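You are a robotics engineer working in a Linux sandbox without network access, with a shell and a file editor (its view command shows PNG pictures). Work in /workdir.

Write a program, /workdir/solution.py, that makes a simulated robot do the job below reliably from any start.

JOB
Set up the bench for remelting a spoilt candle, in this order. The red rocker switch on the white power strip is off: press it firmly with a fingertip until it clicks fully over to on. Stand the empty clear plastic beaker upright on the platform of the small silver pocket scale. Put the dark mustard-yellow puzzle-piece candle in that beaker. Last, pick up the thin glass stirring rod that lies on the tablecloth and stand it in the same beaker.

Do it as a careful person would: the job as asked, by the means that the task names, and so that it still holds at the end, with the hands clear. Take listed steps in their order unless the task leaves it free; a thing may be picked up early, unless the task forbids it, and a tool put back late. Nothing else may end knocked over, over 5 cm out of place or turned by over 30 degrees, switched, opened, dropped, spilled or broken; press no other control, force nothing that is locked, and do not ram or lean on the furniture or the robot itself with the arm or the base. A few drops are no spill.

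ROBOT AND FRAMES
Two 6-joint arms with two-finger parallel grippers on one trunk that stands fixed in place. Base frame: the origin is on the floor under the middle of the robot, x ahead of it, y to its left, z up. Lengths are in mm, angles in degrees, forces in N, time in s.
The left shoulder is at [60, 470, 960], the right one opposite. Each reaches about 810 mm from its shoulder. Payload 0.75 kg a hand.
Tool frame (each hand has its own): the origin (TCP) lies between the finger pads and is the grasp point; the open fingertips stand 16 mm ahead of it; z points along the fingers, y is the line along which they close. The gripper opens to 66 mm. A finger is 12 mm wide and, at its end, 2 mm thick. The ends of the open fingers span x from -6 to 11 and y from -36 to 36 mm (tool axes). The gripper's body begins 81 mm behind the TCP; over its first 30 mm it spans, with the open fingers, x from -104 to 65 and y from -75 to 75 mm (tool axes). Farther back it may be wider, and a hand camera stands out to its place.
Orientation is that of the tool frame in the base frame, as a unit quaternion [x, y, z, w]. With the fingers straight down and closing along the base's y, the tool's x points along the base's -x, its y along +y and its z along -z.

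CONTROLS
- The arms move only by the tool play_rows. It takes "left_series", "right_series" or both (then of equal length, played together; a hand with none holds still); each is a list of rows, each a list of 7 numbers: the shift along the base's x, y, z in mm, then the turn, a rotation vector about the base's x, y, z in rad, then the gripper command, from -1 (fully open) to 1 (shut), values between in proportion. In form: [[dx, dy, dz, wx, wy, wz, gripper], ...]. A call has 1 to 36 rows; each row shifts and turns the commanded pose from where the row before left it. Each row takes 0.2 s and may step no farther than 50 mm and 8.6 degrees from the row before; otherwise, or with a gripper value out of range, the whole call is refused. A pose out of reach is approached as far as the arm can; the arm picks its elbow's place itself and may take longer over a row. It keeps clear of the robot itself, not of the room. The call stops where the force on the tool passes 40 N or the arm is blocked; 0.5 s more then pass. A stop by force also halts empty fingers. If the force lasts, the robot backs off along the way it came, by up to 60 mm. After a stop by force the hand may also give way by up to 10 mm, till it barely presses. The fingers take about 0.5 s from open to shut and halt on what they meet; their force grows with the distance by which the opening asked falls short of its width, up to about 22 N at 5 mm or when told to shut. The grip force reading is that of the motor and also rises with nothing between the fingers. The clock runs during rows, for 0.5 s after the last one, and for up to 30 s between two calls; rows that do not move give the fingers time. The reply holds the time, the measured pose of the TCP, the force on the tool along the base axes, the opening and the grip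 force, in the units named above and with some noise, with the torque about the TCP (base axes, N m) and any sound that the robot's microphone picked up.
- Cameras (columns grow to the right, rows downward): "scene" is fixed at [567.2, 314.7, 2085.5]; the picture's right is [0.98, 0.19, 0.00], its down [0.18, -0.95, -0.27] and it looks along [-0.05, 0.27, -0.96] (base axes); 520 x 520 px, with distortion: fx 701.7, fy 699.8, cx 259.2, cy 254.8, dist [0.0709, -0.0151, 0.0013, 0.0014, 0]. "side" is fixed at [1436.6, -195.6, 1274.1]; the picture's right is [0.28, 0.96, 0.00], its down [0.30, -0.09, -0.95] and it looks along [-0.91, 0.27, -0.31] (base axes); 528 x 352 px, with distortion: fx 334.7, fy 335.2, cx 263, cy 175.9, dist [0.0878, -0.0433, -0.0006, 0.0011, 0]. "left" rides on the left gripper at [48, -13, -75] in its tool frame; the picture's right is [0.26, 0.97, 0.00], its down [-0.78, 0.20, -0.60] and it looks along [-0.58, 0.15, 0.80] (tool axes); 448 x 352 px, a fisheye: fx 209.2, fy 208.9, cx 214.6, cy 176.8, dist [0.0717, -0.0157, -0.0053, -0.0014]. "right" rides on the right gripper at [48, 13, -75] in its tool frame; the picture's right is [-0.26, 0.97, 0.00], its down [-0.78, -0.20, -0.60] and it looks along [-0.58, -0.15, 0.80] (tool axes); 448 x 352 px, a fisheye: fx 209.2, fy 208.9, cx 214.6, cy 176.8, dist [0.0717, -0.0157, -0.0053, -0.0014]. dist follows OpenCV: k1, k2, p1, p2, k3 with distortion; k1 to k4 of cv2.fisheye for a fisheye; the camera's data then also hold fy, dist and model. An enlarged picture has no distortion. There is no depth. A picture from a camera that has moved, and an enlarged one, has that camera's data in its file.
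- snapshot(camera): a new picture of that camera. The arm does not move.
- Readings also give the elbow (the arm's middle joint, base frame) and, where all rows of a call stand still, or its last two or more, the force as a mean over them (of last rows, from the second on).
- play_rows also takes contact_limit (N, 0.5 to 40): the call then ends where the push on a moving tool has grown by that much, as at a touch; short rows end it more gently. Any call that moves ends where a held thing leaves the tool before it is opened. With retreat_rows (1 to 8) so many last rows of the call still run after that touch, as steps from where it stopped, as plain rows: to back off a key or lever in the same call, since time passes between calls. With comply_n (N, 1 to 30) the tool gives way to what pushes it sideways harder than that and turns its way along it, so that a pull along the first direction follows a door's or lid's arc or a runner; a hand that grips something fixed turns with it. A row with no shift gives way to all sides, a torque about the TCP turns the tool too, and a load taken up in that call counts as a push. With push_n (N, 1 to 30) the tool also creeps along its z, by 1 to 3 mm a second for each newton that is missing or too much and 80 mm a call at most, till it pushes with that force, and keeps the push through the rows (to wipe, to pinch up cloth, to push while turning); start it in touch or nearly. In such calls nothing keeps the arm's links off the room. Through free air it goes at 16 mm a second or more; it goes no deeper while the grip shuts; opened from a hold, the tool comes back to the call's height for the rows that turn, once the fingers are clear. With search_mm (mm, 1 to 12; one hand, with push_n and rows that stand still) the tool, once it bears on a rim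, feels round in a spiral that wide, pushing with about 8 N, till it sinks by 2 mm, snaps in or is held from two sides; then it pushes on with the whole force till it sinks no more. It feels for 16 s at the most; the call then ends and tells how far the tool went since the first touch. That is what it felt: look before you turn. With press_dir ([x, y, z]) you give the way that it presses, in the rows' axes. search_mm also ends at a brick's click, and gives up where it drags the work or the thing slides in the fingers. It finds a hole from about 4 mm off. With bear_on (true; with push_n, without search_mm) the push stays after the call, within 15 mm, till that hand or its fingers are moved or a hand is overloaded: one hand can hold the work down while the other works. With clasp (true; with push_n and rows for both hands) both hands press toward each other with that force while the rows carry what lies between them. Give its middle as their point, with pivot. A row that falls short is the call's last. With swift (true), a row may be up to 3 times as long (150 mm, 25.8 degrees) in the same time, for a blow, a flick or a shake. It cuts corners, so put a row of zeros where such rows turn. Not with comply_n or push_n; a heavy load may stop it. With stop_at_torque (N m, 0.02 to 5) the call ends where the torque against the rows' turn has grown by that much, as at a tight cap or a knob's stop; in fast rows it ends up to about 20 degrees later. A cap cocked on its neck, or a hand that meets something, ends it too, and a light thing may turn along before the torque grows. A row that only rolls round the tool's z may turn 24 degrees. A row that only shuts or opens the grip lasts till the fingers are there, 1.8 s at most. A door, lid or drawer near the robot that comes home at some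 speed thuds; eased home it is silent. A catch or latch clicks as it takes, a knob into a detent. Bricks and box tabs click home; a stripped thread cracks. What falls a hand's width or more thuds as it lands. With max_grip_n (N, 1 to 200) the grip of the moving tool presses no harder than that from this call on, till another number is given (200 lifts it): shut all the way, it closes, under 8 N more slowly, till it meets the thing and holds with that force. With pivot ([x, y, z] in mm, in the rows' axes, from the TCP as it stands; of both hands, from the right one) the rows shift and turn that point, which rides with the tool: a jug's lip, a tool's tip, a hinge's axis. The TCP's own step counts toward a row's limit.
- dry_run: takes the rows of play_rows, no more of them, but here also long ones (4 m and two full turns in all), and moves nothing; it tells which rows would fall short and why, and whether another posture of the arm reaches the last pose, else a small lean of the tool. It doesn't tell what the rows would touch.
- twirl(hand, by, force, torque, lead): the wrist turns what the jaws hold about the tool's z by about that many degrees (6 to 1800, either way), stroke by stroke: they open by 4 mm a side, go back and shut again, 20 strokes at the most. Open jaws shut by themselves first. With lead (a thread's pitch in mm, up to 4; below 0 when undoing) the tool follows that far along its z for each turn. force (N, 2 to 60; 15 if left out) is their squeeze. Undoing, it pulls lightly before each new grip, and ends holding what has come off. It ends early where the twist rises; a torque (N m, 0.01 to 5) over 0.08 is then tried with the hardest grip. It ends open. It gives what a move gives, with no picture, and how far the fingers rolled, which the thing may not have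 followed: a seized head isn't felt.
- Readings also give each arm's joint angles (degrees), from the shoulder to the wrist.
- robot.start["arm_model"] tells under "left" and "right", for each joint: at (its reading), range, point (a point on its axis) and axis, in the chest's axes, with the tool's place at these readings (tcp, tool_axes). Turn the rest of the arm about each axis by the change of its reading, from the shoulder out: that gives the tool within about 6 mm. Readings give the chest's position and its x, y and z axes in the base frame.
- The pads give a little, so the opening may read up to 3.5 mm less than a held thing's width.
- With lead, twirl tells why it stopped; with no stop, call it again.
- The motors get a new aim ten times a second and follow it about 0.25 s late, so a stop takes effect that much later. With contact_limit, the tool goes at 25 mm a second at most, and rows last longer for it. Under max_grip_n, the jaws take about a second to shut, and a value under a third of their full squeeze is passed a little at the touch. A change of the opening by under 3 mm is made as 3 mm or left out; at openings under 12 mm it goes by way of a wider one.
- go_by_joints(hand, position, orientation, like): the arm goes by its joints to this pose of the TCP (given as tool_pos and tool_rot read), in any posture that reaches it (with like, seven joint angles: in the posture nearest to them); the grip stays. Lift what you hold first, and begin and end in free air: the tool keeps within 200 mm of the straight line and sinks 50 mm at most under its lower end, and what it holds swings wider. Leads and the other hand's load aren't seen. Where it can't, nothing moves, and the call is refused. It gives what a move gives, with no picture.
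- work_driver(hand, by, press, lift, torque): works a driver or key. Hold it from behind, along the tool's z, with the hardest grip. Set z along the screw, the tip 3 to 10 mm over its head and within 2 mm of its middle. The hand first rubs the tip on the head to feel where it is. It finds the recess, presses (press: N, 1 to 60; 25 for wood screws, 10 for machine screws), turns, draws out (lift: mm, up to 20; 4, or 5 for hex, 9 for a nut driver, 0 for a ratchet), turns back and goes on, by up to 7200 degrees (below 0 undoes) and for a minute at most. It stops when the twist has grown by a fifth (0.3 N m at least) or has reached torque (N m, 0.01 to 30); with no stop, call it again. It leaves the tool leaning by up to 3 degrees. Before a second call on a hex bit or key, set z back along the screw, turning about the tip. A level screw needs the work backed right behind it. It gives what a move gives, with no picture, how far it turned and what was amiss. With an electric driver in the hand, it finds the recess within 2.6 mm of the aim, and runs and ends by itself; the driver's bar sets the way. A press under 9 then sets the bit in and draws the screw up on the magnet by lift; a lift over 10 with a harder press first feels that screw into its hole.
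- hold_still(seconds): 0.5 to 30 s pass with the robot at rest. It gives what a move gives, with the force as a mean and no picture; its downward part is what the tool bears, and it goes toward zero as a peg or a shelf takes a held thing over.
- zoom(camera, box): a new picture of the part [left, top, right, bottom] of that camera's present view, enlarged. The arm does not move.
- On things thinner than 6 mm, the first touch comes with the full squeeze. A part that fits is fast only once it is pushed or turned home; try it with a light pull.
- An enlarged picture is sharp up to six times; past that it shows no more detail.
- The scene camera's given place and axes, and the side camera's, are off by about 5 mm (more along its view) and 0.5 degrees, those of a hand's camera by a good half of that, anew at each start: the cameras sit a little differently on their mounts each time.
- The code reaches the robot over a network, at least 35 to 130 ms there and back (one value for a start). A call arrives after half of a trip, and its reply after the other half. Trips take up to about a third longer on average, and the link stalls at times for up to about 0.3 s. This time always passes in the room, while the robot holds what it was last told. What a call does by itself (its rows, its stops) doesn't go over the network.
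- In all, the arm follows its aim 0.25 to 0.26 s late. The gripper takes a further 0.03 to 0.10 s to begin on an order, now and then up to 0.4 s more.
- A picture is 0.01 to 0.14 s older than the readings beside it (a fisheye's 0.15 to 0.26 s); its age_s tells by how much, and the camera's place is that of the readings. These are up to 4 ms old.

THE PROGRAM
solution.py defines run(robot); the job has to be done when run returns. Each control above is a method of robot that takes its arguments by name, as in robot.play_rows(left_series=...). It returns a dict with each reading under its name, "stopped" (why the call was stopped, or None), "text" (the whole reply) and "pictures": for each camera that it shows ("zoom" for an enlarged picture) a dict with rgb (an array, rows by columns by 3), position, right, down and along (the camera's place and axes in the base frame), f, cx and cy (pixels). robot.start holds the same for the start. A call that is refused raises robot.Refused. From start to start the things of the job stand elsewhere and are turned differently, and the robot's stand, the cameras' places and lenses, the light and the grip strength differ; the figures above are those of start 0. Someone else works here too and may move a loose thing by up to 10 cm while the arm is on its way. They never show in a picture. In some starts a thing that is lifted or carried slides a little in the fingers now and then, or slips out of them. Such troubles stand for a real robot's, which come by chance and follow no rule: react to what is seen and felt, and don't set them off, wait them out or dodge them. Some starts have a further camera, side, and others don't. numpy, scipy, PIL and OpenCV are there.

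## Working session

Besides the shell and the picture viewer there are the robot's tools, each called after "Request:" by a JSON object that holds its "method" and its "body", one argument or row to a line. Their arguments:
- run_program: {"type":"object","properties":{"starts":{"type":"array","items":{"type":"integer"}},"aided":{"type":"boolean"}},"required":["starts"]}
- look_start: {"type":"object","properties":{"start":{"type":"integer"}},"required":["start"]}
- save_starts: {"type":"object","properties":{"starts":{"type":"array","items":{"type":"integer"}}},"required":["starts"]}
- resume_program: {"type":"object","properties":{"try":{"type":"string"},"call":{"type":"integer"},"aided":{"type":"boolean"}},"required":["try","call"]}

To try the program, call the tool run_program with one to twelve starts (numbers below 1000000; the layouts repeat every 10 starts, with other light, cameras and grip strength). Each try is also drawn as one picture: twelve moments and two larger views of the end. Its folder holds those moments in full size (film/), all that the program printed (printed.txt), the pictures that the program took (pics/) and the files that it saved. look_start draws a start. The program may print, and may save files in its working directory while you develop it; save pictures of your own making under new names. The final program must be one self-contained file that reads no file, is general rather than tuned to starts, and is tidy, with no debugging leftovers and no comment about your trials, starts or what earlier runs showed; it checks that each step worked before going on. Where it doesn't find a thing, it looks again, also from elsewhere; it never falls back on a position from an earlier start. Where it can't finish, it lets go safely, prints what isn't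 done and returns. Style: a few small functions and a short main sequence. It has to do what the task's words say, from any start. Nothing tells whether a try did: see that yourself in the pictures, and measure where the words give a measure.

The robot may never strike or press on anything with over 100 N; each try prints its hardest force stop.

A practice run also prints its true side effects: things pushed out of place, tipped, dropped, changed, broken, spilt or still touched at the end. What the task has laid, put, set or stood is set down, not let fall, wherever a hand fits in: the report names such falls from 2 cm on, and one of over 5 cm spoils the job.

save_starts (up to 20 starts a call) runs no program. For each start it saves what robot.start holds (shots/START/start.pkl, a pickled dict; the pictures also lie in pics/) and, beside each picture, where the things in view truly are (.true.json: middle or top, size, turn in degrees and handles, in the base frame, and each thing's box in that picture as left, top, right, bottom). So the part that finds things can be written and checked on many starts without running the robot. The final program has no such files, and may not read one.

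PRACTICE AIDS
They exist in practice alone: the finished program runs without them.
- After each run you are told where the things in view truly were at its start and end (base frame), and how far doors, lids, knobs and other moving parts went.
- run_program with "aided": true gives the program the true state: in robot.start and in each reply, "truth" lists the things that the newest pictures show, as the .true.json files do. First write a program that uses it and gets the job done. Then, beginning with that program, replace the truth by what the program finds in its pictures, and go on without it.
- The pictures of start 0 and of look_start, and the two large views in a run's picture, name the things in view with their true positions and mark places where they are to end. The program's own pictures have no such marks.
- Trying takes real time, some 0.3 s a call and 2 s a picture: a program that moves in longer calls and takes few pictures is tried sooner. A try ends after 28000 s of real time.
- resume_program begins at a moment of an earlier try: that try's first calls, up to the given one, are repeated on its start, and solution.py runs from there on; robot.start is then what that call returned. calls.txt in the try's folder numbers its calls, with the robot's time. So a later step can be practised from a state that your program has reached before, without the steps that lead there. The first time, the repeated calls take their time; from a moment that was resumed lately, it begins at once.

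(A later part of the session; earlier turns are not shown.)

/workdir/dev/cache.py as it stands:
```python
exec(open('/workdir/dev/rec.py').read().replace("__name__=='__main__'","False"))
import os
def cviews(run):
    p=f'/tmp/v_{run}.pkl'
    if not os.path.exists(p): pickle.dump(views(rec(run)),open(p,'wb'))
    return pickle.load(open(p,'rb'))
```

```bash
cd /workdir && cat src/e_job.py dev/wrap.py
```

```text
# ---------------------------------------------------------------- the bench

Kind = namedtuple("Kind", "name finder middle size opening widths hover press room", defaults=(None,) * 5)
SWITCH = Kind("switch", find_switch, 0, 70)
SCALE = Kind("scale", find_scale, 0, 110)
BEAKER = Kind("beaker", find_beaker, 60, 90, opening=28, widths=(2, 8), hover=32, press=0, room=52)
CANDLE = Kind("candle", find_candle, 25, 60, opening=34, widths=(9, 16), hover=22, press=0, room=42)
ROD = Kind("rod", find_rod, 0, 110, opening=26, widths=(2, 7), hover=20, press=8, room=85)

# A way to move a thing. The grasp is reckoned from the thing's place, the goal from that of its target.
Way = namedtuple("Way", "take_cost put_cost arm grasp goal")
Load = namedtuple("Load", "kind origin arm grasp goal")


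class Bench:
    """The robot's arms, the map of the cloth, the view from above and what is being carried."""

    def __init__(self, robot):
        self.robot, self.arms = robot, [Arm(robot, "left"), Arm(robot, "right")]
        self.load, self.doubts, self.presses, self.clicked = None, [], [], False
        self.survey()
        self.cloth, self.first_view, self.view_before_rod = Cloth(self.view), self.view, None

    def survey(self):
        """Clears the view and looks at the table from above."""
        for arm in self.arms:
            arm.park()
        self.view, self.found = overhead(self.robot), {}

    def changes(self, earlier):
        """The view from above, white where it is as it was."""
        return dict(self.view, rgb=self.view["rgb"] - earlier["rgb"] + 1)

    def views(self):
        """Pictures to search, with the area that each covers: from above, afresh, then from the hands."""
        yield self.view, self.cloth.centre, 550
        self.survey()
        yield self.view, self.cloth.centre, 550
        for arm, swing in product(self.arms, (30, 0, 55, -35)):
            yaw = -swing * np.sign(arm.shoulder[1])
            arm.travel(Pose(level(arm.shoulder + 470 * heading(yaw), TRAVEL + 40), pointing(yaw)), TRAVEL + 40)
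            pic, under = arm.look(self.cloth), level(arm.tip, TABLE)
            arm.park()
            if arm.located:
                yield pic, under, 250

    def find(self, kind):
        if kind in self.found:
            return self.found[kind]
        for pic, near, reach in self.views():
            if kind is ROD:
                line = find_line(self.cloth.cut_out(pic), near, reach)
                thing = line and find_rod(pic, line.at, 45)
            else:
                thing = kind.finder(pic, near, reach)
            log("find", kind.name, thing)
            if thing:
                self.found[kind] = thing
                return thing
        raise Trouble(f"the {kind.name} is not to be seen")

    def sight(self, arm, kind, thing):
        """The thing as the hand's camera shows it, or None if it isn't where it was."""
        pic = arm.closer(arm.look(self.cloth), thing.at + kind.middle * UP, kind.size)
        seen = kind.finder(pic, thing.at, 30)
        log("sight", kind.name, seen, "was", thing.at, thing.yaw, "located", arm.located)
        if seen and apart(seen.at, thing.at) < 14 and abs(wrap(2 * (seen.yaw - thing.yaw))) < 40:
            return thing._replace(at=seen.at)
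        return None

    def confirm(self, arm, kind, thing):
        """As sight, but a thing that was missed here before and then found here again counts as seen."""
        seen = self.sight(arm, kind, thing)
        if seen is None and all(apart(thing.at, doubt) > 6 for doubt in self.doubts):
            self.doubts.append(thing.at)
            raise Trouble(f"the {kind.name} is no longer seen where it was")
        return seen or thing

    def ready(self, arm):
        """Measures the arm's fingers and its joints' errors over the cloth, if that is still to do."""
        leaves = self.cloth.points[tuple(self.cloth.spots.T)]
        best = max(leaves, key=lambda leaf: (np.linalg.norm(leaves - leaf, axis=1) < 130).sum()
                   - max(apart(leaf, arm.shoulder) - 560, 0) / 20)
        for swing, roll in ((0, 0), (3, 25), (-3, -25), (7, 0), (-7, 0), (0, 50)):
            if not (arm.measured and arm.fixes):
                yaw = bearing(best - arm.shoulder) + swing
                spot = arm.shoulder + np.clip(apart(best, arm.shoulder) - 90, 350, 500) * heading(yaw)
                arm.opening = OPEN
                arm.travel(Pose(level(spot, TRAVEL), pointing(yaw + roll)))
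                arm.measure_fingers()
                arm.look(self.cloth)
        if not (arm.measured and arm.fixes):
            raise Trouble(f"the {arm.side} camera doesn't make out the fingers and the cloth")

    def hover(self, arm, pose, height, travel=TRAVEL):
        """Takes the fingertips to that height over the pose, with a look on the way at where they are."""
        arm.travel(raised(pose, height + 40), travel)
        arm.look(self.cloth)
        arm.go(raised(pose, height + 8), step=20)
        arm.settle(raised(pose, height), 1.5, 6, 8)

    def pick(self, kind, thing, way):
        arm = way.arm
        self.ready(arm)
        arm.opening = kind.opening
        self.hover(arm, shifted(way.grasp, thing.at), kind.hover)
        thing = self.confirm(arm, kind, thing)
        if np.linalg.norm(arm.settle(shifted(way.grasp, thing.at))) > 10:
            raise Trouble(f"the fingers don't get to the {kind.name}")
        if kind.press:
            arm.nudge(-kind.press * UP)
        arm.grip(0)
        if not kind.widths[0] < arm.width < kind.widths[1]:
            self.release(arm, kind)
            raise Trouble(f"the fingers missed the {kind.name}")
        grasp, goal = way.grasp, way.goal
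        if kind is BEAKER:
            grasp = Pose(arm.tip - (self.sight(arm, kind, thing) or thing).at, grasp.rot)
            goal = Pose(goal.rot @ grasp.rot.T @ grasp.tip, goal.rot)
        self.load = Load(kind, thing.at, arm, grasp, goal)
        arm.rise(35)

    def release(self, arm, kind):
        self.load = None
        arm.grip(min(arm.width + 20, kind.opening))
        arm.rise(45)

    def set_down(self, pose):
        """Carries the load low over the table and stands it where the fingers have this pose."""
        arm = self.load.arm
        self.hover(arm, pose, 14, pose.tip[2] + 60)
        arm.look(self.cloth)
        if np.linalg.norm(arm.settle(pose, 2, 3, 0.5, 3)) > 12:
            raise Trouble(f"the {self.load.kind.name} doesn't get to its place")
        self.release(arm, self.load.kind)

    def put_back(self):
        if self.load and self.load.arm.holding:
            self.set_down(shifted(self.load.grasp, self.load.origin))
        self.load = None

    def hand_on(self, kind, thing, giver, taker):
        """Moves the thing to a free place and turns it, so that the taker's grasp becomes easy."""
        obstacles = [(self.find(SCALE).at + BEAKER_HEIGHT * UP, RIM_RADIUS)]
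        spots = [spot for spot in self.cloth.free_spots(self.view, kind.room) if apart(spot, thing.at) < 280]

        def cost(end):
            return apart(end[0], thing.at) / 20 + sum(way.arm.strain(shifted(way.grasp, *end), obstacles)
                                                      for way in (giver, taker))

        end = min(product(spots, range(0, 360, 15)), key=cost, default=None)
        log("relay", end, end and cost(end))
        if end and cost(end) < 100:
            self.pick(kind, thing, giver)
            self.set_down(shifted(self.load.grasp, end[0] + (kind is ROD) * ROD_RADIUS * UP, end[1]))
            raise Trouble(f"the {kind.name} had to be brought within better reach")

    def take(self, kind, find_ways, thing=None):
        """Gets the thing into a hand, by a grasp that also suits its goal."""
        if self.load and self.load.kind is kind and self.load.arm.holding:
            return self.load
        self.put_back()
        thing = thing or self.find(kind)
        ways = list(find_ways(self, thing))
        best = min(ways, key=lambda way: way.take_cost + way.put_cost)
        giver, taker = min(ways, key=lambda way: way.take_cost), min(ways, key=lambda way: way.put_cost)
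        log("way", kind.name, best.take_cost, best.put_cost, best.arm.side, best.arm.angles(shifted(best.grasp, thing.at)), best.grasp.tip, "goal", best.goal.tip, "giver", giver.take_cost, giver.arm.side, "taker", taker.put_cost, taker.arm.side)
        if best.take_cost + best.put_cost > giver.take_cost + taker.put_cost + 80:
            self.hand_on(kind, thing, giver, taker)
        self.pick(kind, thing, best)
        return self.load


def easiest(arm, pose, at):
    """The strain and the pose, turned about the place to whichever side suits the arm."""
    spin = min(bearing(at - arm.shoulder) + np.arange(-40, 41, 10), key=lambda spin: arm.strain(shifted(pose, at, spin)))
    return arm.strain(shifted(pose, at, spin)), shifted(pose, 0, spin)


# ---------------------------------------------------------------- the switch

def rocker_touch(yaw, side, tilt):
    """The fingertips' lower corner on one end of the rocker, the hand leaning away from the sockets."""
    return shifted(Pose(np.array([5, -8 * side, 1.5 + 5.3 * np.sin(np.radians(tilt))]), pointing(0, tilt)), 0, yaw)


def switch_is_on(bench):
    """Whether it has clicked under the finger, or its lamp has lit up."""
    change = bench.changes(bench.first_view)
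    return bench.clicked or any(sample(change, grid(at, 4, ROCKER_TOP)).mean() > 1.25 for at in bench.presses)


def press_switch(bench):
    """Presses the rocker's raised end until it clicks; if that has done nothing twice, its other end."""
    switch, side = bench.find(SWITCH), -1 if len(bench.presses) % 3 == 2 else 1
    touches = {tilt: rocker_touch(switch.yaw, side, tilt) for tilt in range(10, 45, 5)}
    arm, tilt = min(product(bench.arms, touches),
                    key=lambda way: way[0].strain(shifted(touches[way[1]], switch.at)) + abs(way[1] - 15) / 3)
    bench.ready(arm)
    arm.opening = 0
    bench.hover(arm, shifted(touches[tilt], switch.at), 20, TRAVEL + 20)
    switch = bench.confirm(arm, SWITCH, switch)
    arm.settle(raised(shifted(touches[tilt], switch.at), 12))
    bench.presses.append(switch.at)
    for depth in [12] + [5] * 10:
        stopped = arm.nudge(-depth * UP)
        bench.clicked = "heard: click" in arm.reply["text"]
        if stopped or bench.clicked:
            break
    arm.nudge(-4 * UP)
    arm.rise(40)


# ---------------------------------------------------------------- the beaker

def wall_pinch(tilt, side):
    """One finger inside and one outside the beaker's wall, leant so that the beaker will hang upright."""
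    depth = 22 - tilt / 6
    tip = np.array([0.45 * depth * np.tan(np.radians(tilt)), side * WALL_RADIUS, BEAKER_HEIGHT - depth])
    return Pose(tip, pointing(0, tilt, -7 * side))


def beaker_ways(bench, beaker):
    for arm, tilt, side in product(bench.arms, range(0, 46, 5), (-1, 1)):
        take_cost, grasp = easiest(arm, wall_pinch(tilt, side), beaker.at)
        put_cost, goal = easiest(arm, wall_pinch(tilt, side), bench.find(SCALE).at)
        yield Way(take_cost + (tilt / 13) ** 2, put_cost + (tilt / 13) ** 2, arm, grasp, goal)


def beaker_on_scale(bench):
    """The beaker, if the view from above shows it on the platform."""
    seen = find_beaker(bench.changes(bench.first_view), bench.find(SCALE).at, 30)
    log("on scale", seen, bench.find(SCALE))
    return seen


def beaker_is_placed(bench):
    beaker = beaker_on_scale(bench)
    return beaker and apart(beaker.at, bench.find(SCALE).at) < (18 if candle_is_in(bench) else 10)


def move_beaker(bench):
    load = bench.take(BEAKER, beaker_ways, beaker_on_scale(bench))
    bench.set_down(shifted(load.goal, bench.find(SCALE).at))


# ---------------------------------------------------------------- the candle

def knob_pinch(yaw, tilt, lean):
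    """The fingertips on both faces of the standing candle's top knob."""
    return Pose((CANDLE_HEIGHT - 8) * UP + 3 * np.tan(np.radians(tilt)) * heading(yaw), pointing(yaw, tilt, lean))


@cache
def candle_release(tilt, knob_ahead):
    """The deepest pose in the beaker at which fingers and candle still keep clear of its wall."""
    fingers = np.array([(x * (5.3 + 0.33 * d), CANDLE_THICKNESS / 2 + 3.5 + 0.46 * d, -d)
                        for d in range(61) for x in (-1, 1)]) @ pointing(0, tilt).T
    depth, ahead = max((depth, ahead) for depth, ahead in product(range(46), range(-6, -2) if knob_ahead else range(3, 7))
                       if np.hypot(fingers[:, 0] + ahead, fingers[:, 1])[fingers[:, 2] < depth].max(initial=0) < WALL_RADIUS)
    return Pose(np.array([ahead, 0, BEAKER_HEIGHT - depth]), pointing(0, tilt))


def candle_ways(bench, candle):
    base = beaker_on_scale(bench).at
    obstacles = [(base + BEAKER_HEIGHT * UP, RIM_RADIUS)]
    for arm, tilt, half_turn in product(bench.arms, range(-10, 41, 5), (0, 180)):
        put_cost, goal = easiest(arm, candle_release(tilt, half_turn == 0), base)
        for lean, more in product(range(-16, 17, 4), (-10, -5, 0, 5, 10)):
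            grasp = knob_pinch(candle.yaw + half_turn, tilt + more, lean)
            take_cost = arm.strain(shifted(grasp, candle.at), obstacles) + (lean / 3) ** 2 + (more / 3) ** 2
            yield Way(take_cost, put_cost + 1.5 * (goal.tip[2] - 50), arm, grasp, goal)


def candle_patch(bench, beaker):
    """Places in the beaker, and which of them have newly taken the candle's colour as seen from above."""
    points = grid(beaker.at, 45, PLATFORM + CANDLE_HEIGHT / 2)
    now, before = (mustard(sample(view, points)) for view in (bench.view, bench.first_view))
    return points, cv2.morphologyEx(np.uint8(now - before > 0.6), cv2.MORPH_OPEN, disc(3)) > 0


def candle_is_in(bench):
    beaker = beaker_on_scale(bench)
    if beaker is None:
        return False
    points, patch = candle_patch(bench, beaker)
    log("patch", patch.sum(), patch.any() and points[patch].mean(0) - beaker.at)
    return patch.sum() > 250 and apart(points[patch].mean(0), beaker.at) < 22


def move_candle(bench):
    beaker = beaker_on_scale(bench)
    load = bench.take(CANDLE, candle_ways)
    arm = load.arm
    bench.hover(arm, shifted(load.goal, beaker.at), BEAKER_HEIGHT + CANDLE_HEIGHT - load.goal.tip[2])
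    goal = shifted(load.goal, bench.confirm(arm, BEAKER, beaker).at)
    arm.settle(raised(goal, 14), 1, 6, 4)
    arm.settle(goal, 1.5, 3, 1, 2)
    arm.grip(arm.width + 6)
    arm.rise(50)


# ---------------------------------------------------------------- the rod

ROD_BELOW = 122.0


def rod_pinch(yaw, end, tilt):
    """The fingertips' lower corner just over the cloth by the rod's top. Its foot lies toward end * heading(yaw)."""
    height = 5.3 * np.sin(np.radians(tilt)) + 2 - ROD_RADIUS
    return Pose(end * (ROD_LENGTH / 2 - ROD_BELOW + 3) * heading(yaw) + height * UP, pointing(yaw, end * tilt))


def rod_stand(foot, yaw, end, tilt, slant):
    """The hand's pose when the rod's foot is there and the rod slants by that much."""
    return Pose(foot - ROD_BELOW * pointing(yaw, end * slant)[:, 2], pointing(yaw, end * (tilt + slant - 90)))


def rod_foot(from_candle, run):
    """The gap and the place on the beaker's floor where a slanting rod keeps farthest from candle, wall and rim."""
    feet = grid(np.zeros(3), 26, 3, 2).reshape(-1, 3)
    gaps = [BASE_RADIUS - 1 - np.hypot(*feet.T[:2]), WALL_RADIUS - np.hypot(*(feet + 88 * run).T[:2])]
    gaps += [ndimage.map_coordinates(from_candle, (feet + height * run).T[:2] + 45, order=1) + 3 for height in (0, 40)]
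    gaps = np.min(gaps, 0)
    return gaps.max() - ROD_RADIUS, feet[gaps.argmax()]


def rod_ways(bench, rod):
    beaker = beaker_on_scale(bench)
    from_candle = ndimage.distance_transform_edt(~candle_patch(bench, beaker)[1])
    obstacles = [(beaker.at + BEAKER_HEIGHT * UP, RIM_RADIUS)]
    for end, last_yaw, slant in product((-1, 1), range(0, 360, 15), (12, 18)):
        gap, foot = rod_foot(from_candle, -end * np.tan(np.radians(slant)) * heading(last_yaw))
        for arm, yaw, tilt in product(bench.arms, (rod.yaw, rod.yaw + 180), (10, 15, 20, 25)):
            grasp, goal = rod_pinch(yaw, end, tilt), rod_stand(foot, last_yaw, end, tilt, slant)
            first, last = shifted(grasp, rod.at), shifted(goal, beaker.at)
            a, b = arm.angles(first), arm.angles(last)
            path = [Pose(first.tip + k * (last.tip - first.tip) + 100 * UP, pointing(*(a + k * (b - a)))) for k in (0.4, 0.7)]
            take_cost = arm.strain(first, obstacles) + (tilt / 10) ** 2 + abs(b - a)[0] / 40
            take_cost += sum(arm.strain(pose, obstacles, 5) for pose in path)
            put_cost = arm.strain(last, obstacles, 5) + arm.strain(raised(last, 100), obstacles, 5) - 2 * gap
            yield Way(take_cost, put_cost, arm, grasp, goal)


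def rod_is_in(bench):
    """Whether a rod has appeared in the beaker and none lies on the cloth any more."""
    beaker = bench.view_before_rod and beaker_on_scale(bench)
    if beaker: log("standing", standing_rod(bench.changes(bench.view_before_rod), beaker.at))
    return (beaker and standing_rod(bench.changes(bench.view_before_rod), beaker.at) > 0.3
            and not find_line(bench.cloth.cut_out(bench.view), bench.cloth.centre, 550))


def move_rod(bench):
    bench.view_before_rod = bench.view_before_rod or bench.view
    beaker = beaker_on_scale(bench)
    load = bench.take(ROD, rod_ways)
    arm, goal = load.arm, shifted(load.goal, beaker.at)
    bench.hover(arm, goal, BEAKER_HEIGHT + 11, TRAVEL + 40)
    arm.look(bench.cloth)
    arm.settle(raised(goal, 50), 1.5, 6, 8)
    arm.settle(goal, 2, 3, 1, 2)
    arm.grip(22)
    arm.go(Pose(goal.tip - 60 * goal.rot[:, 2] + 10 * UP, goal.rot), step=15)
    arm.go(raised(Pose(arm.tip, arm.rot), 80))


# ---------------------------------------------------------------- the job

STEPS = [("switch on the power strip", press_switch, switch_is_on),
         ("stand the beaker on the scale", move_beaker, beaker_is_placed),
         ("put the candle in the beaker", move_candle, candle_is_in),
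         ("stand the rod in the beaker", move_rod, rod_is_in)]
TRIES = 6


def attempt(action, bench):
    try:
        return action(bench)
    except (Trouble, bench.robot.Refused) as trouble:
        print(trouble)
        log("TROUBLE", trouble)
        return None


def run(robot):
    bench, tried = Bench(robot), []
    while step := next((step for step in STEPS if not attempt(step[2], bench)), None):
        if tried.count(step) == TRIES:
            attempt(Bench.put_back, bench)
            attempt(Bench.survey, bench)
            print("Not done:", "; ".join(name for name, _, _ in STEPS[STEPS.index(step):]))
            return
        tried.append(step)
        log("STEP", step[0])
        attempt(step[1], bench)
        attempt(Bench.survey, bench)
    print("Done.")



# ---- dev wrapper
import pickle, traceback
np.set_printoptions(precision=1, suppress=True, linewidth=200, legacy="1.25")
_L = open("log.txt", "w")
_REC = []
_EST = {}
def log(*a):
    print(*[round(float(x), 2) if isinstance(x, (float, np.floating)) else x for x in a], file=_L, flush=True)
class _Proxy:
    def __init__(s, robot):
        s._r = robot; s.start = robot.start; s.Refused = robot.Refused
    def __getattr__(s, name):
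        def call(**k):
            r = getattr(s._r, name)(**k)
            _REC.append((name, k, r))
            return r
        return call
_play = Arm.play
def _lplay(s, aims, rests=0):
    r = _play(s, aims, rests)
    t = s.reply["text"]
    _EST[len(_REC)] = dict(tip=s.tip, rot=s.rot, side=s.side, width=s.width)
    snd = [l for l in t.splitlines() if "sound" in l.lower() or "heard" in l.lower()]
    log(f"  #{len(_REC)} t={s.reply['time']:.0f} {s.side[0]} n={len(aims)} tip", s.tip, "lag", s.reading.tip - s.aim.tip, "ang", s.angles(Pose(s.tip, s.rot)), "F", s.force, "w", s.width, r or "", *snd)
    return r
Arm.play = _lplay
_look = Arm.look
def _llook(s, cloth):
    before = s.tip.copy(), s.rot.copy()
    p = _look(s, cloth)
    _REC.append(("look", dict(tip=s.tip, rot=s.rot, side=s.side, error=s.error), {k: v for k, v in p.items() if k != "rgb"}))
    log(f"  look #{len(_REC)} sure={s.located} jump", s.tip - before[0], np.degrees(rotvec(s.rot @ before[1].T)), "tip", s.tip, "q", s.reply[s.side + "_joint angles"])
    return p
Arm.look = _llook
_run = run
def run(robot):
    try:
        _run(_Proxy(robot))
    except Exception:
        log(traceback.format_exc()); print(traceback.format_exc()[-600:])
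    finally:
        pickle.dump(dict(start=robot.start, rec=_REC, est=_EST), open("rec.pkl", "wb"))
```

```bash
cd /workdir; cat dev/replay.py t29.py; ls runs | tail -20
```

```text
import sys,pickle,resource,time,cProfile,pstats,os
run=sys.argv[1]; src=open(sys.argv[2] if len(sys.argv)>2 else f'/workdir/runs/{run}/solution.py').read().split('# ---- dev wrapper')[0]
R=pickle.load(open(f'/workdir/runs/{run}/rec.pkl','rb')); rec=[r for r in R['rec'] if r[0]!='look']
rss=lambda: resource.getrusage(0).ru_maxrss//1024
last=[0]
def log(*a):
    if rss()>last[0]+15: last[0]=rss(); print('peak',last[0],'at',a[:2])
g={'log':log}; print('rec',rss()); exec(src,g); print('imports',rss())
class Fake:
    start=R['start']; i=0
    class Refused(Exception): pass
    def __getattr__(s,n):
        def call(**k):
            name,_,r=rec[s.i]; s.i+=1; assert name==n,(s.i,name,n); return r
        return call
p=cProfile.Profile()
try: p.runcall(g['run'],Fake())
except AssertionError as e: print('diverged',e)
print('end',rss()); pstats.Stats(p).sort_stats('cumtime').print_stats('<string>',16)
exec(open('/workdir/dev/cache.py').read())
def log(*a): print('   ',*[round(float(x),1) if isinstance(x,(float,np.floating)) else x for x in a])
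exec(open('src/d_arm.py').read()); exec(open('src/e_job.py').read())
class R: pass
rng=np.random.default_rng(1)
N=int(sys.argv[1])
for s in range(20,30):
    d=load(f'008_start{s}'); r=R(); r.start=d['start']
    b=Bench.__new__(Bench); b.arms=[Arm(r,'left'),Arm(r,'right')]; b.view=b.first_view=d['view']; b.cloth=Cloth(b.view); b.found={}; b.load=None
    b.pick=lambda *a: (_ for _ in ()).throw(Trouble('pick'))
    _l=log; log=lambda *a:None
    sc=b.find(SCALE); things={k:b.find(k) for k in (BEAKER,CANDLE,ROD)}; log=_l
    beaker_on_scale=lambda b: sc
    def candle_patch(b,bk):
        p=grid(bk.at,45,0); q=(p-bk.at)@turn('z',bearing(bk.at-b.arms[0].shoulder)); return p,(abs(q[...,0])<24)&(abs(q[...,1])<11)
    print(s)
    for k,w in ((BEAKER,beaker_ways),(CANDLE,candle_ways),(ROD,rod_ways)):
        for n in range(N+1):
            th=things[k]
            if N:
                if n==0: continue
                th=th._replace(at=th.at+rng.uniform(40,100)*heading(rng.uniform(0,360)),yaw=th.yaw+rng.uniform(-30,30))
                if th.at[0]<250: continue
            t=time.time()
            try: b.take(k,w,th)
            except Trouble: pass
            if not N: print('       ',round(time.time()-t,1),'s')
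012_start1
013_start1
013_start7
014_start1
014_start7
015_start0
015_start1
015_start5
015_start6
015_start8
016_start30
016_start31
016_start32
016_start33
016_start34
016_start35
016_start36
016_start37
016_start38
016_start39
```

```bash
cd /workdir && cat runs/016_start34/log.txt | cut -c1-220 | tail -120
```

```text
  #83 t=81 r n=5 tip [ 483.8 -156.5  862.6] lag [ -5.7  -3.5 -16.3] ang [60.7 38.4  6.8] F [ 2.8  2.5 -8.5] w 4.4 
  #84 t=82 r n=1 tip [ 486.1 -155.5  873. ] lag [ -4.8  -3.4 -16.6] ang [60.9 39.6  6.1] F [ 4.1  2.4 -8.6] w 4.4 
  #85 t=85 r n=12 tip [518.   -2.6 900.8] lag [-1.3 -5.  -2.2] ang [28.7 33.2  7.2] F [-16.3 -18.9  -2.3] w 4.4 
  look #87 sure=True jump [-0.8 -2.5  0.8] [ 0.1 -0.  -0. ] tip [517.2  -5.  901.6] q [46.4, 39.9, 0.0, 63.4, -7.0, 43.1, 24.9]
  #88 t=87 r n=2 tip [522.8   1.6 878.1] lag [-0.1 -2.   4.2] ang [28.9 35.1  7.5] F [4.5 4.9 5.1] w 4.4 
  #89 t=88 r n=2 tip [522.9   2.6 865.5] lag [-0.1 -3.   3.7] ang [29.  35.1  7.5] F [3.9 3.3 4.9] w 4.4 
  look #91 sure=True jump [ 0.1 -0.3  0.4] [ 0.1 -0.   0.1] tip [523.    2.3 865.9] q [46.6, 43.3, 0.0, 65.1, -8.5, 36.2, 26.5]
  #92 t=90 r n=2 tip [523.    3.6 853.4] lag [-0.2 -3.   5.1] ang [28.9 35.4  7.7] F [2.3 2.8 6.5] w 4.4 
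  #93 t=91 r n=1 tip [523.    3.5 853.2] lag [ 0.  -3.2  6.3] ang [28.6 35.4  7.7] F [2.  1.6 7.7] w 4.4 
  #94 t=92 r n=1 tip [523.2   3.5 853.1] lag [ 0.3 -3.3  7.5] ang [28.5 35.5  7.7] F [-1.3 -3.7  9. ] w 4.4 
  #95 t=94 r n=0 tip [522.5   3.9 853.3] lag [-0.3 -2.9  7.6] ang [28.3 35.3  8.1] F [-2.  -1.  -0.1] w 24.4 
  #96 t=96 r n=6 tip [525.    5.9 877. ] lag [ -2.6  -5.8 -29.4] ang [29.1 37.4  8.1] F [ 6.8  7.1 -5.8] w 24.4 
  #97 t=98 r n=3 tip [526.5   7.8 901.2] lag [ -2.1  -5.  -29.8] ang [29.2 39.2  8.9] F [-0.8 -1.5 -9.5] w 24.4 
  #98 t=102 r n=18 tip [ 245.9 -447.6 1101.5] lag [3.6 1.4 6. ] ang [ 1.2 -0.3  2.5] F [ 6.4  2.3 -1. ] w 24.4 
find scale Thing(at=array([501.9,  29.3, 777. ]), yaw=181, score=0.8230069875717163)
on scale Thing(at=array([505.9,  26.3, 777. ]), yaw=0, score=0.5718460700815025) Thing(at=array([501.9,  29.3, 777. ]), yaw=181, score=0.8230069875717163)
on scale Thing(at=array([505.9,  26.3, 777. ]), yaw=0, score=0.5718460700815025) Thing(at=array([501.9,  29.3, 777. ]), yaw=181, score=0.8230069875717163)
patch 0 False
on scale Thing(at=array([505.9,  26.3, 777. ]), yaw=0, score=0.5718460700815025) Thing(at=array([501.9,  29.3, 777. ]), yaw=181, score=0.8230069875717163)
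patch 0 False
STEP put the candle in the beaker
on scale Thing(at=array([505.9,  26.3, 777. ]), yaw=0, score=0.5718460700815025) Thing(at=array([501.9,  29.3, 777. ]), yaw=181, score=0.8230069875717163)
find candle Thing(at=array([317.9, -58.2, 760. ]), yaw=254, score=0.9352619)
on scale Thing(at=array([505.9,  26.3, 777. ]), yaw=0, score=0.5718460700815025) Thing(at=array([501.9,  29.3, 777. ]), yaw=181, score=0.8230069875717163)
way candle 0.7 37.77 left [-106.   25.   -0.] [-0.4 -1.3 36. ] goal [-2.1  2.1 75. ] giver 0.16 right taker 29.58 left
  #109 t=119 l n=23 tip [321.8 -52.2 859.5] lag [-0.4  4.1  3.2] ang [-106.1   24.4   -1.1] F [ 3.4 -4.4  5. ] w 34.0 
  look #111 sure=True jump [-5.2 -6.1 -0.4] [ 0.2  0.2 -0.1] tip [316.6 -58.3 859.1] q [57.8, 42.6, 0.0, 63.2, 21.7, 59.7, -56.8]
  #112 t=121 l n=2 tip [313.9 -56.5 829.8] lag [-3.1  2.8  3.8] ang [-106.7   25.1   -1.6] F [ 2.2 -4.6  5.4] w 34.0 
  #113 t=123 l n=2 tip [320.2 -59.2 817.4] lag [-0.4  3.1  3.3] ang [-105.5   25.4    0. ] F [ 3.6 -4.5  6.5] w 34.0 
  #114 t=124 l n=1 tip [318.3 -59.7 815.5] lag [0.3 2.9 1.4] ang [-105.5   25.3    0. ] F [ 3.6 -5.   5.5] w 34.0 
  look #116 sure=True jump [0.  0.2 0.5] [-0.  -0.1  0. ] tip [318.3 -59.5 816. ] q [57.8, 45.1, 0.0, 67.5, 23.6, 51.6, -60.0]
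sight candle Thing(at=array([318.9, -56.3, 760. ]), yaw=258, score=0.8974669) was [317.9 -58.2 760. ] 254 located True
  #118 t=126 l n=2 tip [317.4 -57.8 798.6] lag [-0.7  2.7  4. ] ang [-105.5   25.4    0.2] F [ 2.7 -4.6  4.9] w 34.0 
  #119 t=128 l n=1 tip [316.4 -56.7 792.4] lag [-2.8  3.4  0.4] ang [-105.7   25.1   -0.1] F [-2.8  5.   5.3] w 34.0 
  #120 t=129 l n=1 tip [316.5 -56.6 792.9] lag [-4.8  4.5 -2.7] ang [-105.8   25.    -0.2] F [-12.2  16.5   1.8] w 34.0 
  #121 t=130 l n=1 tip [318.6 -58.3 796.9] lag [-4.7  3.8 -1.8] ang [-105.9   25.2   -0.1] F [-13.2  18.2   2.1] w 34.0 
  #122 t=132 l n=0 tip [319.6 -58.2 796.9] lag [-3.7  3.8 -1.8] ang [-105.7   25.    -0.1] F [-8.7 14.5  2.8] w 11.8 
  #123 t=134 l n=5 tip [322.9 -64.1 822.1] lag [ -5.2   7.5 -27. ] ang [-105.7   26.9    1.4] F [ 1.7 -2.5 -7.2] w 11.8 
  #124 t=136 l n=2 tip [324.3 -66.7 836. ] lag [ -4.8   7.  -26. ] ang [-105.6   27.6    2.1] F [ 4.7 -6.4 -6.3] w 11.8 
  #125 t=141 l n=20 tip [500.5  32.2 950.2] lag [-2.9  2.  -1.3] ang [-45.4  24.5  -1. ] F [-19.8  19.1  -7.2] w 11.8 
  look #127 sure=True jump [ 3.4  1.6 -1.2] [-0.2  0.  -0.2] tip [503.9  33.8 949. ] q [44.6, 40.5, 0.0, 49.6, 1.5, 64.7, -1.0]
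  #128 t=143 l n=2 tip [504.5  32.1 922.1] lag [1.  3.8 2.1] ang [-45.2  25.   -1.2] F [ 5.1 -3.2  5.4] w 11.8 
  #129 t=144 l n=1 tip [503.8  28.2 912.8] lag [1.1 3.5 3. ] ang [-45.3  25.   -1.1] F [ 4.4 -2.7  6.1] w 11.8 
  look #131 sure=True jump [ 0.1 -0.   0.6] [ 0.  -0.1  0. ] tip [504.   28.2 913.4] q [45.0, 41.8, 0.0, 54.3, 1.2, 58.2, -0.3]
sight beaker Thing(at=array([503.9,  27.3, 777. ]), yaw=0, score=0.3704662645314575) was [505.9  26.3 777. ] 0 located True
  #133 t=147 l n=4 tip [500.4  29.3 865.7] lag [-0.1  3.1  2.7] ang [-45.2  25.1  -1. ] F [ 4.1 -3.   5.8] w 11.8 
  #134 t=148 l n=1 tip [499.6  29.5 862.2] lag [-2.2  3.1 -0.8] ang [-45.2  24.7  -1.1] F [-10.6  12.    0.6] w 11.8 
  #135 t=149 l n=1 tip [500.3  29.1 860.8] lag [-3.6  2.7 -2.2] ang [-45.2  24.7  -1.1] F [-18.6  16.6  -0.8] w 11.8 
  #136 t=151 l n=1 tip [500.5  29.  860.9] lag [-4.8  2.3 -2.1] ang [-45.2  24.7  -1.1] F [-15.2  13.9  -0.5] w 11.8 
  #137 t=152 l n=1 tip [502.2  29.7 861.4] lag [-4.4  2.5 -1.6] ang [-45.2  24.7  -1. ] F [-17.8  16.7  -1.8] w 11.8 
  #138 t=153 l n=1 tip [503.6  28.4 855.5] lag [-2.5  1.5  2. ] ang [-45.2  25.   -1. ] F [-1.5 -0.3  4.3] w 11.8 
  #139 t=155 l n=1 tip [502.2  30.  848.6] lag [-2.   2.  -1.4] ang [-45.1  24.7  -1. ] F [ 5.2 -6.   4.9] w 11.8 
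  #140 t=157 l n=0 tip [501.9  30.5 848.5] lag [-2.2  2.5 -1.5] ang [-45.2  24.6  -1. ] F [-10.2  10.1  -1.5] w 17.8 
  #141 t=159 l n=6 tip [506.7  27.6 886.9] lag [ -2.7   4.7 -28.6] ang [-45.2  28.   -0.7] F [-0.2  0.8 -8. ] w 17.8 
  #142 t=161 l n=2 tip [507.3  25.5 903.5] lag [ -2.7   3.4 -26.8] ang [-45.2  29.5  -1. ] F [ 2.4 -4.8 -6.1] w 17.8 
  #143 t=166 l n=18 tip [ 238.9  449.4 1107.2] lag [0.8 1.3 3.4] ang [-0.  -0.3 -1.6] F [ 7.7 -2.6  4.4] w 17.8 
find scale Thing(at=array([501.9,  29.3, 777. ]), yaw=181, score=0.8208272457122803)
on scale Thing(at=array([505.9,  27.3, 777. ]), yaw=0, score=0.5836162454908553) Thing(at=array([501.9,  29.3, 777. ]), yaw=181, score=0.8208272457122803)
on scale Thing(at=array([505.9,  27.3, 777. ]), yaw=0, score=0.5836162454908553) Thing(at=array([501.9,  29.3, 777. ]), yaw=181, score=0.8208272457122803)
patch 728 [-2.3  1.5 22. ]
on scale Thing(at=array([505.9,  27.3, 777. ]), yaw=0, score=0.5836162454908553) Thing(at=array([501.9,  29.3, 777. ]), yaw=181, score=0.8208272457122803)
patch 728 [-2.3  1.5 22. ]
STEP stand the rod in the beaker
on scale Thing(at=array([505.9,  27.3, 777. ]), yaw=0, score=0.5836162454908553) Thing(at=array([501.9,  29.3, 777. ]), yaw=181, score=0.8208272457122803)
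find rod Thing(at=array([270.9, -12.6, 762.5]), yaw=-0.5, score=0.8792123198509216)
on scale Thing(at=array([505.9,  27.3, 777. ]), yaw=0, score=0.5836162454908553) Thing(at=array([501.9,  29.3, 777. ]), yaw=181, score=0.8208272457122803)
way rod 4.65 -9.37 right [ -0.5 -10.    0. ] [39.  -0.3  0.4] goal [-10.    5.4 122.3] giver 4.02 right taker -13.91 left
  #154 t=190 r n=19 tip [306.  -15.4 831.9] lag [ 0.2 -0.9  8. ] ang [ -1.4 -10.3   0.3] F [3.1 3.8 4.8] w 24.4 
  look #156 sure=True jump [0.9 2.1 1.5] [ 0.2  0.4 -0. ] tip [306.9 -13.2 833.4] q [57.5, 42.9, 0.0, 65.3, 8.0, 77.2, 58.5]
  #157 t=192 r n=2 tip [312.  -13.9 797.9] lag [ 1.7 -1.3  7.1] ang [-1.  -9.4  0.5] F [2.8 4.9 6.3] w 24.4 
  #158 t=193 r n=2 tip [309.3 -13.8 783.2] lag [ 1.  -2.   7.4] ang [-1.  -9.3  0.4] F [2.5 2.9 5.2] w 24.4 
  look #160 sure=True jump [-0.2  0.2  0.4] [-0.1  0.  -0. ] tip [309.1 -13.6 783.6] q [57.7, 46.7, 0.0, 68.2, 7.0, 69.8, 57.6]
sight rod Thing(at=array([254.9, -11.8, 762.5]), yaw=0.5, score=0.6373763680458069) was [270.9 -12.6 762.5] -0.5 located True
TROUBLE the rod is no longer seen where it was
  #162 t=201 r n=21 tip [ 244.2 -448.6 1094.7] lag [ 1.6 -0.4  2.5] ang [1.  0.1 1.3] F [ 2.7  1.5 -6.9] w 24.4 
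find scale Thing(at=array([501.9,  28.3, 777. ]), yaw=180, score=0.8210225701332092)
on scale Thing(at=array([505.9,  27.3, 777. ]), yaw=0, score=0.5816653643326286) Thing(at=array([501.9,  28.3, 777. ]), yaw=180, score=0.8210225701332092)
on scale Thing(at=array([505.9,  27.3, 777. ]), yaw=0, score=0.5816653643326286) Thing(at=array([501.9,  28.3, 777. ]), yaw=180, score=0.8210225701332092)
patch 732 [-2.3  1.4 22. ]
on scale Thing(at=array([505.9,  27.3, 777. ]), yaw=0, score=0.5816653643326286) Thing(at=array([501.9,  28.3, 777. ]), yaw=180, score=0.8210225701332092)
patch 732 [-2.3  1.4 22. ]
on scale Thing(at=array([505.9,  27.3, 777. ]), yaw=0, score=0.5816653643326286) Thing(at=array([501.9,  28.3, 777. ]), yaw=180, score=0.8210225701332092)
standing 0.03
STEP stand the rod in the beaker
on scale Thing(at=array([505.9,  27.3, 777. ]), yaw=0, score=0.5816653643326286) Thing(at=array([501.9,  28.3, 777. ]), yaw=180, score=0.8210225701332092)
find rod Thing(at=array([270.9, -12.6, 762.5]), yaw=-0.5, score=0.8783242106437683)
on scale Thing(at=array([505.9,  27.3, 777. ]), yaw=0, score=0.5816653643326286) Thing(at=array([501.9,  28.3, 777. ]), yaw=180, score=0.8210225701332092)
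way rod 4.65 -9.36 right [ -0.5 -10.    0. ] [39.  -0.3  0.4] goal [-10.    5.4 122.3] giver 4.02 right taker -13.91 left
  #173 t=225 r n=19 tip [309.4 -17.8 832.3] lag [ 2.4 -2.2  6.4] ang [ -1.5 -10.5   0.2] F [2.8 5.4 5.6] w 24.4 
  look #175 sure=True jump [ 0.2 -0.5 -0.3] [ 0.1 -0.1 -0. ] tip [309.7 -18.3 832. ] q [57.0, 42.5, 0.0, 66.3, 7.7, 76.6, 58.2]
  #176 t=228 r n=2 tip [310.9 -15.7 797.7] lag [ 0.7 -3.   6.9] ang [-1.  -9.7  0.2] F [2.8 4.3 5.4] w 24.4 
  #177 t=229 r n=2 tip [308.5 -14.6 780.7] lag [-0.8 -4.5  4.7] ang [-0.8 -9.9 -0.2] F [-3.9 -9.   5.2] w 24.4 
  #178 t=230 r n=1 tip [309.5 -13.2 779.1] lag [-1.3 -4.9  3.1] ang [-0.9 -9.7  0. ] F [-3.8 -6.3  4.1] w 24.4 
  look #180 sure=True jump [-0.5  0.3  0.1] [-0.1  0.1  0. ] tip [308.9 -12.9 779.2] q [57.7, 47.7, 0.0, 67.2, 7.2, 70.5, 57.5]
sight rod Thing(at=array([257.9, -11.8, 762.5]), yaw=0.5, score=0.6978562474250793) was [270.9 -12.6 762.5] -0.5 located True
  #182 t=233 r n=2 tip [300.1 -10.4 766.7] lag [ 1.7 -3.3  6.9] ang [-0.8 -9.5  0.5] F [2.7 3.7 4.4] w 24.4 
  #183 t=234 r n=1 tip [297.3 -11.6 761.8] lag [ 2.1 -2.8  5.8] ang [-0.9 -9.5  0.4] F [4.  5.3 4.8] w 24.4 
  #184 t=236 r n=1 tip [297.6 -11.3 758.5] lag [ 2.3 -2.6 10.5] ang [-0.9 -9.4  0.7] F [ 2.8  4.  11.6] w 24.8 
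  #185 t=237 r n=0 tip [298.1 -14.1 758.5] lag [ 2.8 -5.2 10.5] ang [-1.1 -9.5 -0. ] F [-2.4 -8.1 11.7] w 3.6 
  #186 t=239 r n=5 tip [300.1  -3.6 779.4] lag [ -3.3 -10.1 -19.6] ang [-1.  -8.5  2.8] F [ 0.4 -1.6 -8.7] w 3.6 
  #187 t=241 r n=2 tip [302.2   2.4 798.3] lag [ -3.6  -8.5 -17.8] ang [-0.9 -7.4  4.6] F [ 4.7  6.8 -7.7] w 3.6 
  #189 t=252 r n=48 tip [ 497.1   32.1 1042.7] lag [-0.3 -0.3 -2.3] ang [90.6 67.9 -1. ] F [-20.6 -12.4  -2.9] w 3.6 
  look #191 sure=False jump [0. 0. 0.] [0. 0. 0.] tip [ 497.1   32.1 1042.7] q [34.1, 38.3, 0.0, 58.2, 65.9, 55.8, -81.6]
  #192 t=254 r n=2 tip [ 495.6   32.1 1013.1] lag [-0.4 -0.6  3.6] ang [91.3 68.   0.5] F [4.5 2.5 5.8] w 3.6 
  #193 t=256 r n=1 tip [ 496.8   32.5 1001.2] lag [ 0.2 -0.9  3.4] ang [91.1 67.9  0.4] F [4.4 2.3 5.7] w 3.6 
  look #195 sure=False jump [0. 0. 0.] [0. 0. 0.] tip [ 496.8   32.5 1001.2] q [33.9, 40.7, 0.0, 61.9, 69.9, 54.7, -87.5]
  #196 t=258 r n=5 tip [496.2  31.5 950.4] lag [-0.4 -2.3  4.3] ang [90.9 68.   0.4] F [4.2 2.2 4.3] w 3.6 
  #197 t=260 r n=5 tip [497.4  31.6 898.4] lag [ 0.2 -3.6  3.4] ang [90.7 68.1  0.4] F [4.1 1.4 4.9] w 3.6 
  #198 t=262 r n=0 tip [497.3  31.6 898.2] lag [ 0.1 -3.6  3.2] ang [90.7 68.1  0.4] F [-5.  -2.6  0.9] w 21.6 
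  #199 t=265 r n=5 tip [493.8 -23.6 912.6] lag [ -1.7  -0.5 -19. ] ang [91.  67.3  2.5] F [17.9 12.1 -6.6] w 21.6 
  #200 t=266 r n=2 tip [491.1 -25.8 967.1] lag [ -0.8  -1.9 -25.5] ang [92.2 66.4  5.7] F [-2.6 -0.5 -9.2] w 21.6 
  #201 t=273 r n=26 tip [ 240.1 -446.7 1088.4] lag [1.9 1.3 0.9] ang [ 1.5 -2.4  0.8] F [ 0.8  2.2 -8.7] w 21.6 
find scale Thing(at=array([501.9,  29.3, 777. ]), yaw=181, score=0.8217645287513733)
on scale Thing(at=array([505.9,  27.3, 777. ]), yaw=0, score=0.5479223092440534) Thing(at=array([501.9,  29.3, 777. ]), yaw=181, score=0.8217645287513733)
on scale Thing(at=array([505.9,  27.3, 777. ]), yaw=0, score=0.5479223092440534) Thing(at=array([501.9,  29.3, 777. ]), yaw=181, score=0.8217645287513733)
patch 574 [ 0.4  1.9 22. ]
on scale Thing(at=array([505.9,  27.3, 777. ]), yaw=0, score=0.5479223092440534) Thing(at=array([501.9,  29.3, 777. ]), yaw=181, score=0.8217645287513733)
patch 574 [ 0.4  1.9 22. ]
on scale Thing(at=array([505.9,  27.3, 777. ]), yaw=0, score=0.5479223092440534) Thing(at=array([501.9,  29.3, 777. ]), yaw=181, score=0.8217645287513733)
standing 0.67
```

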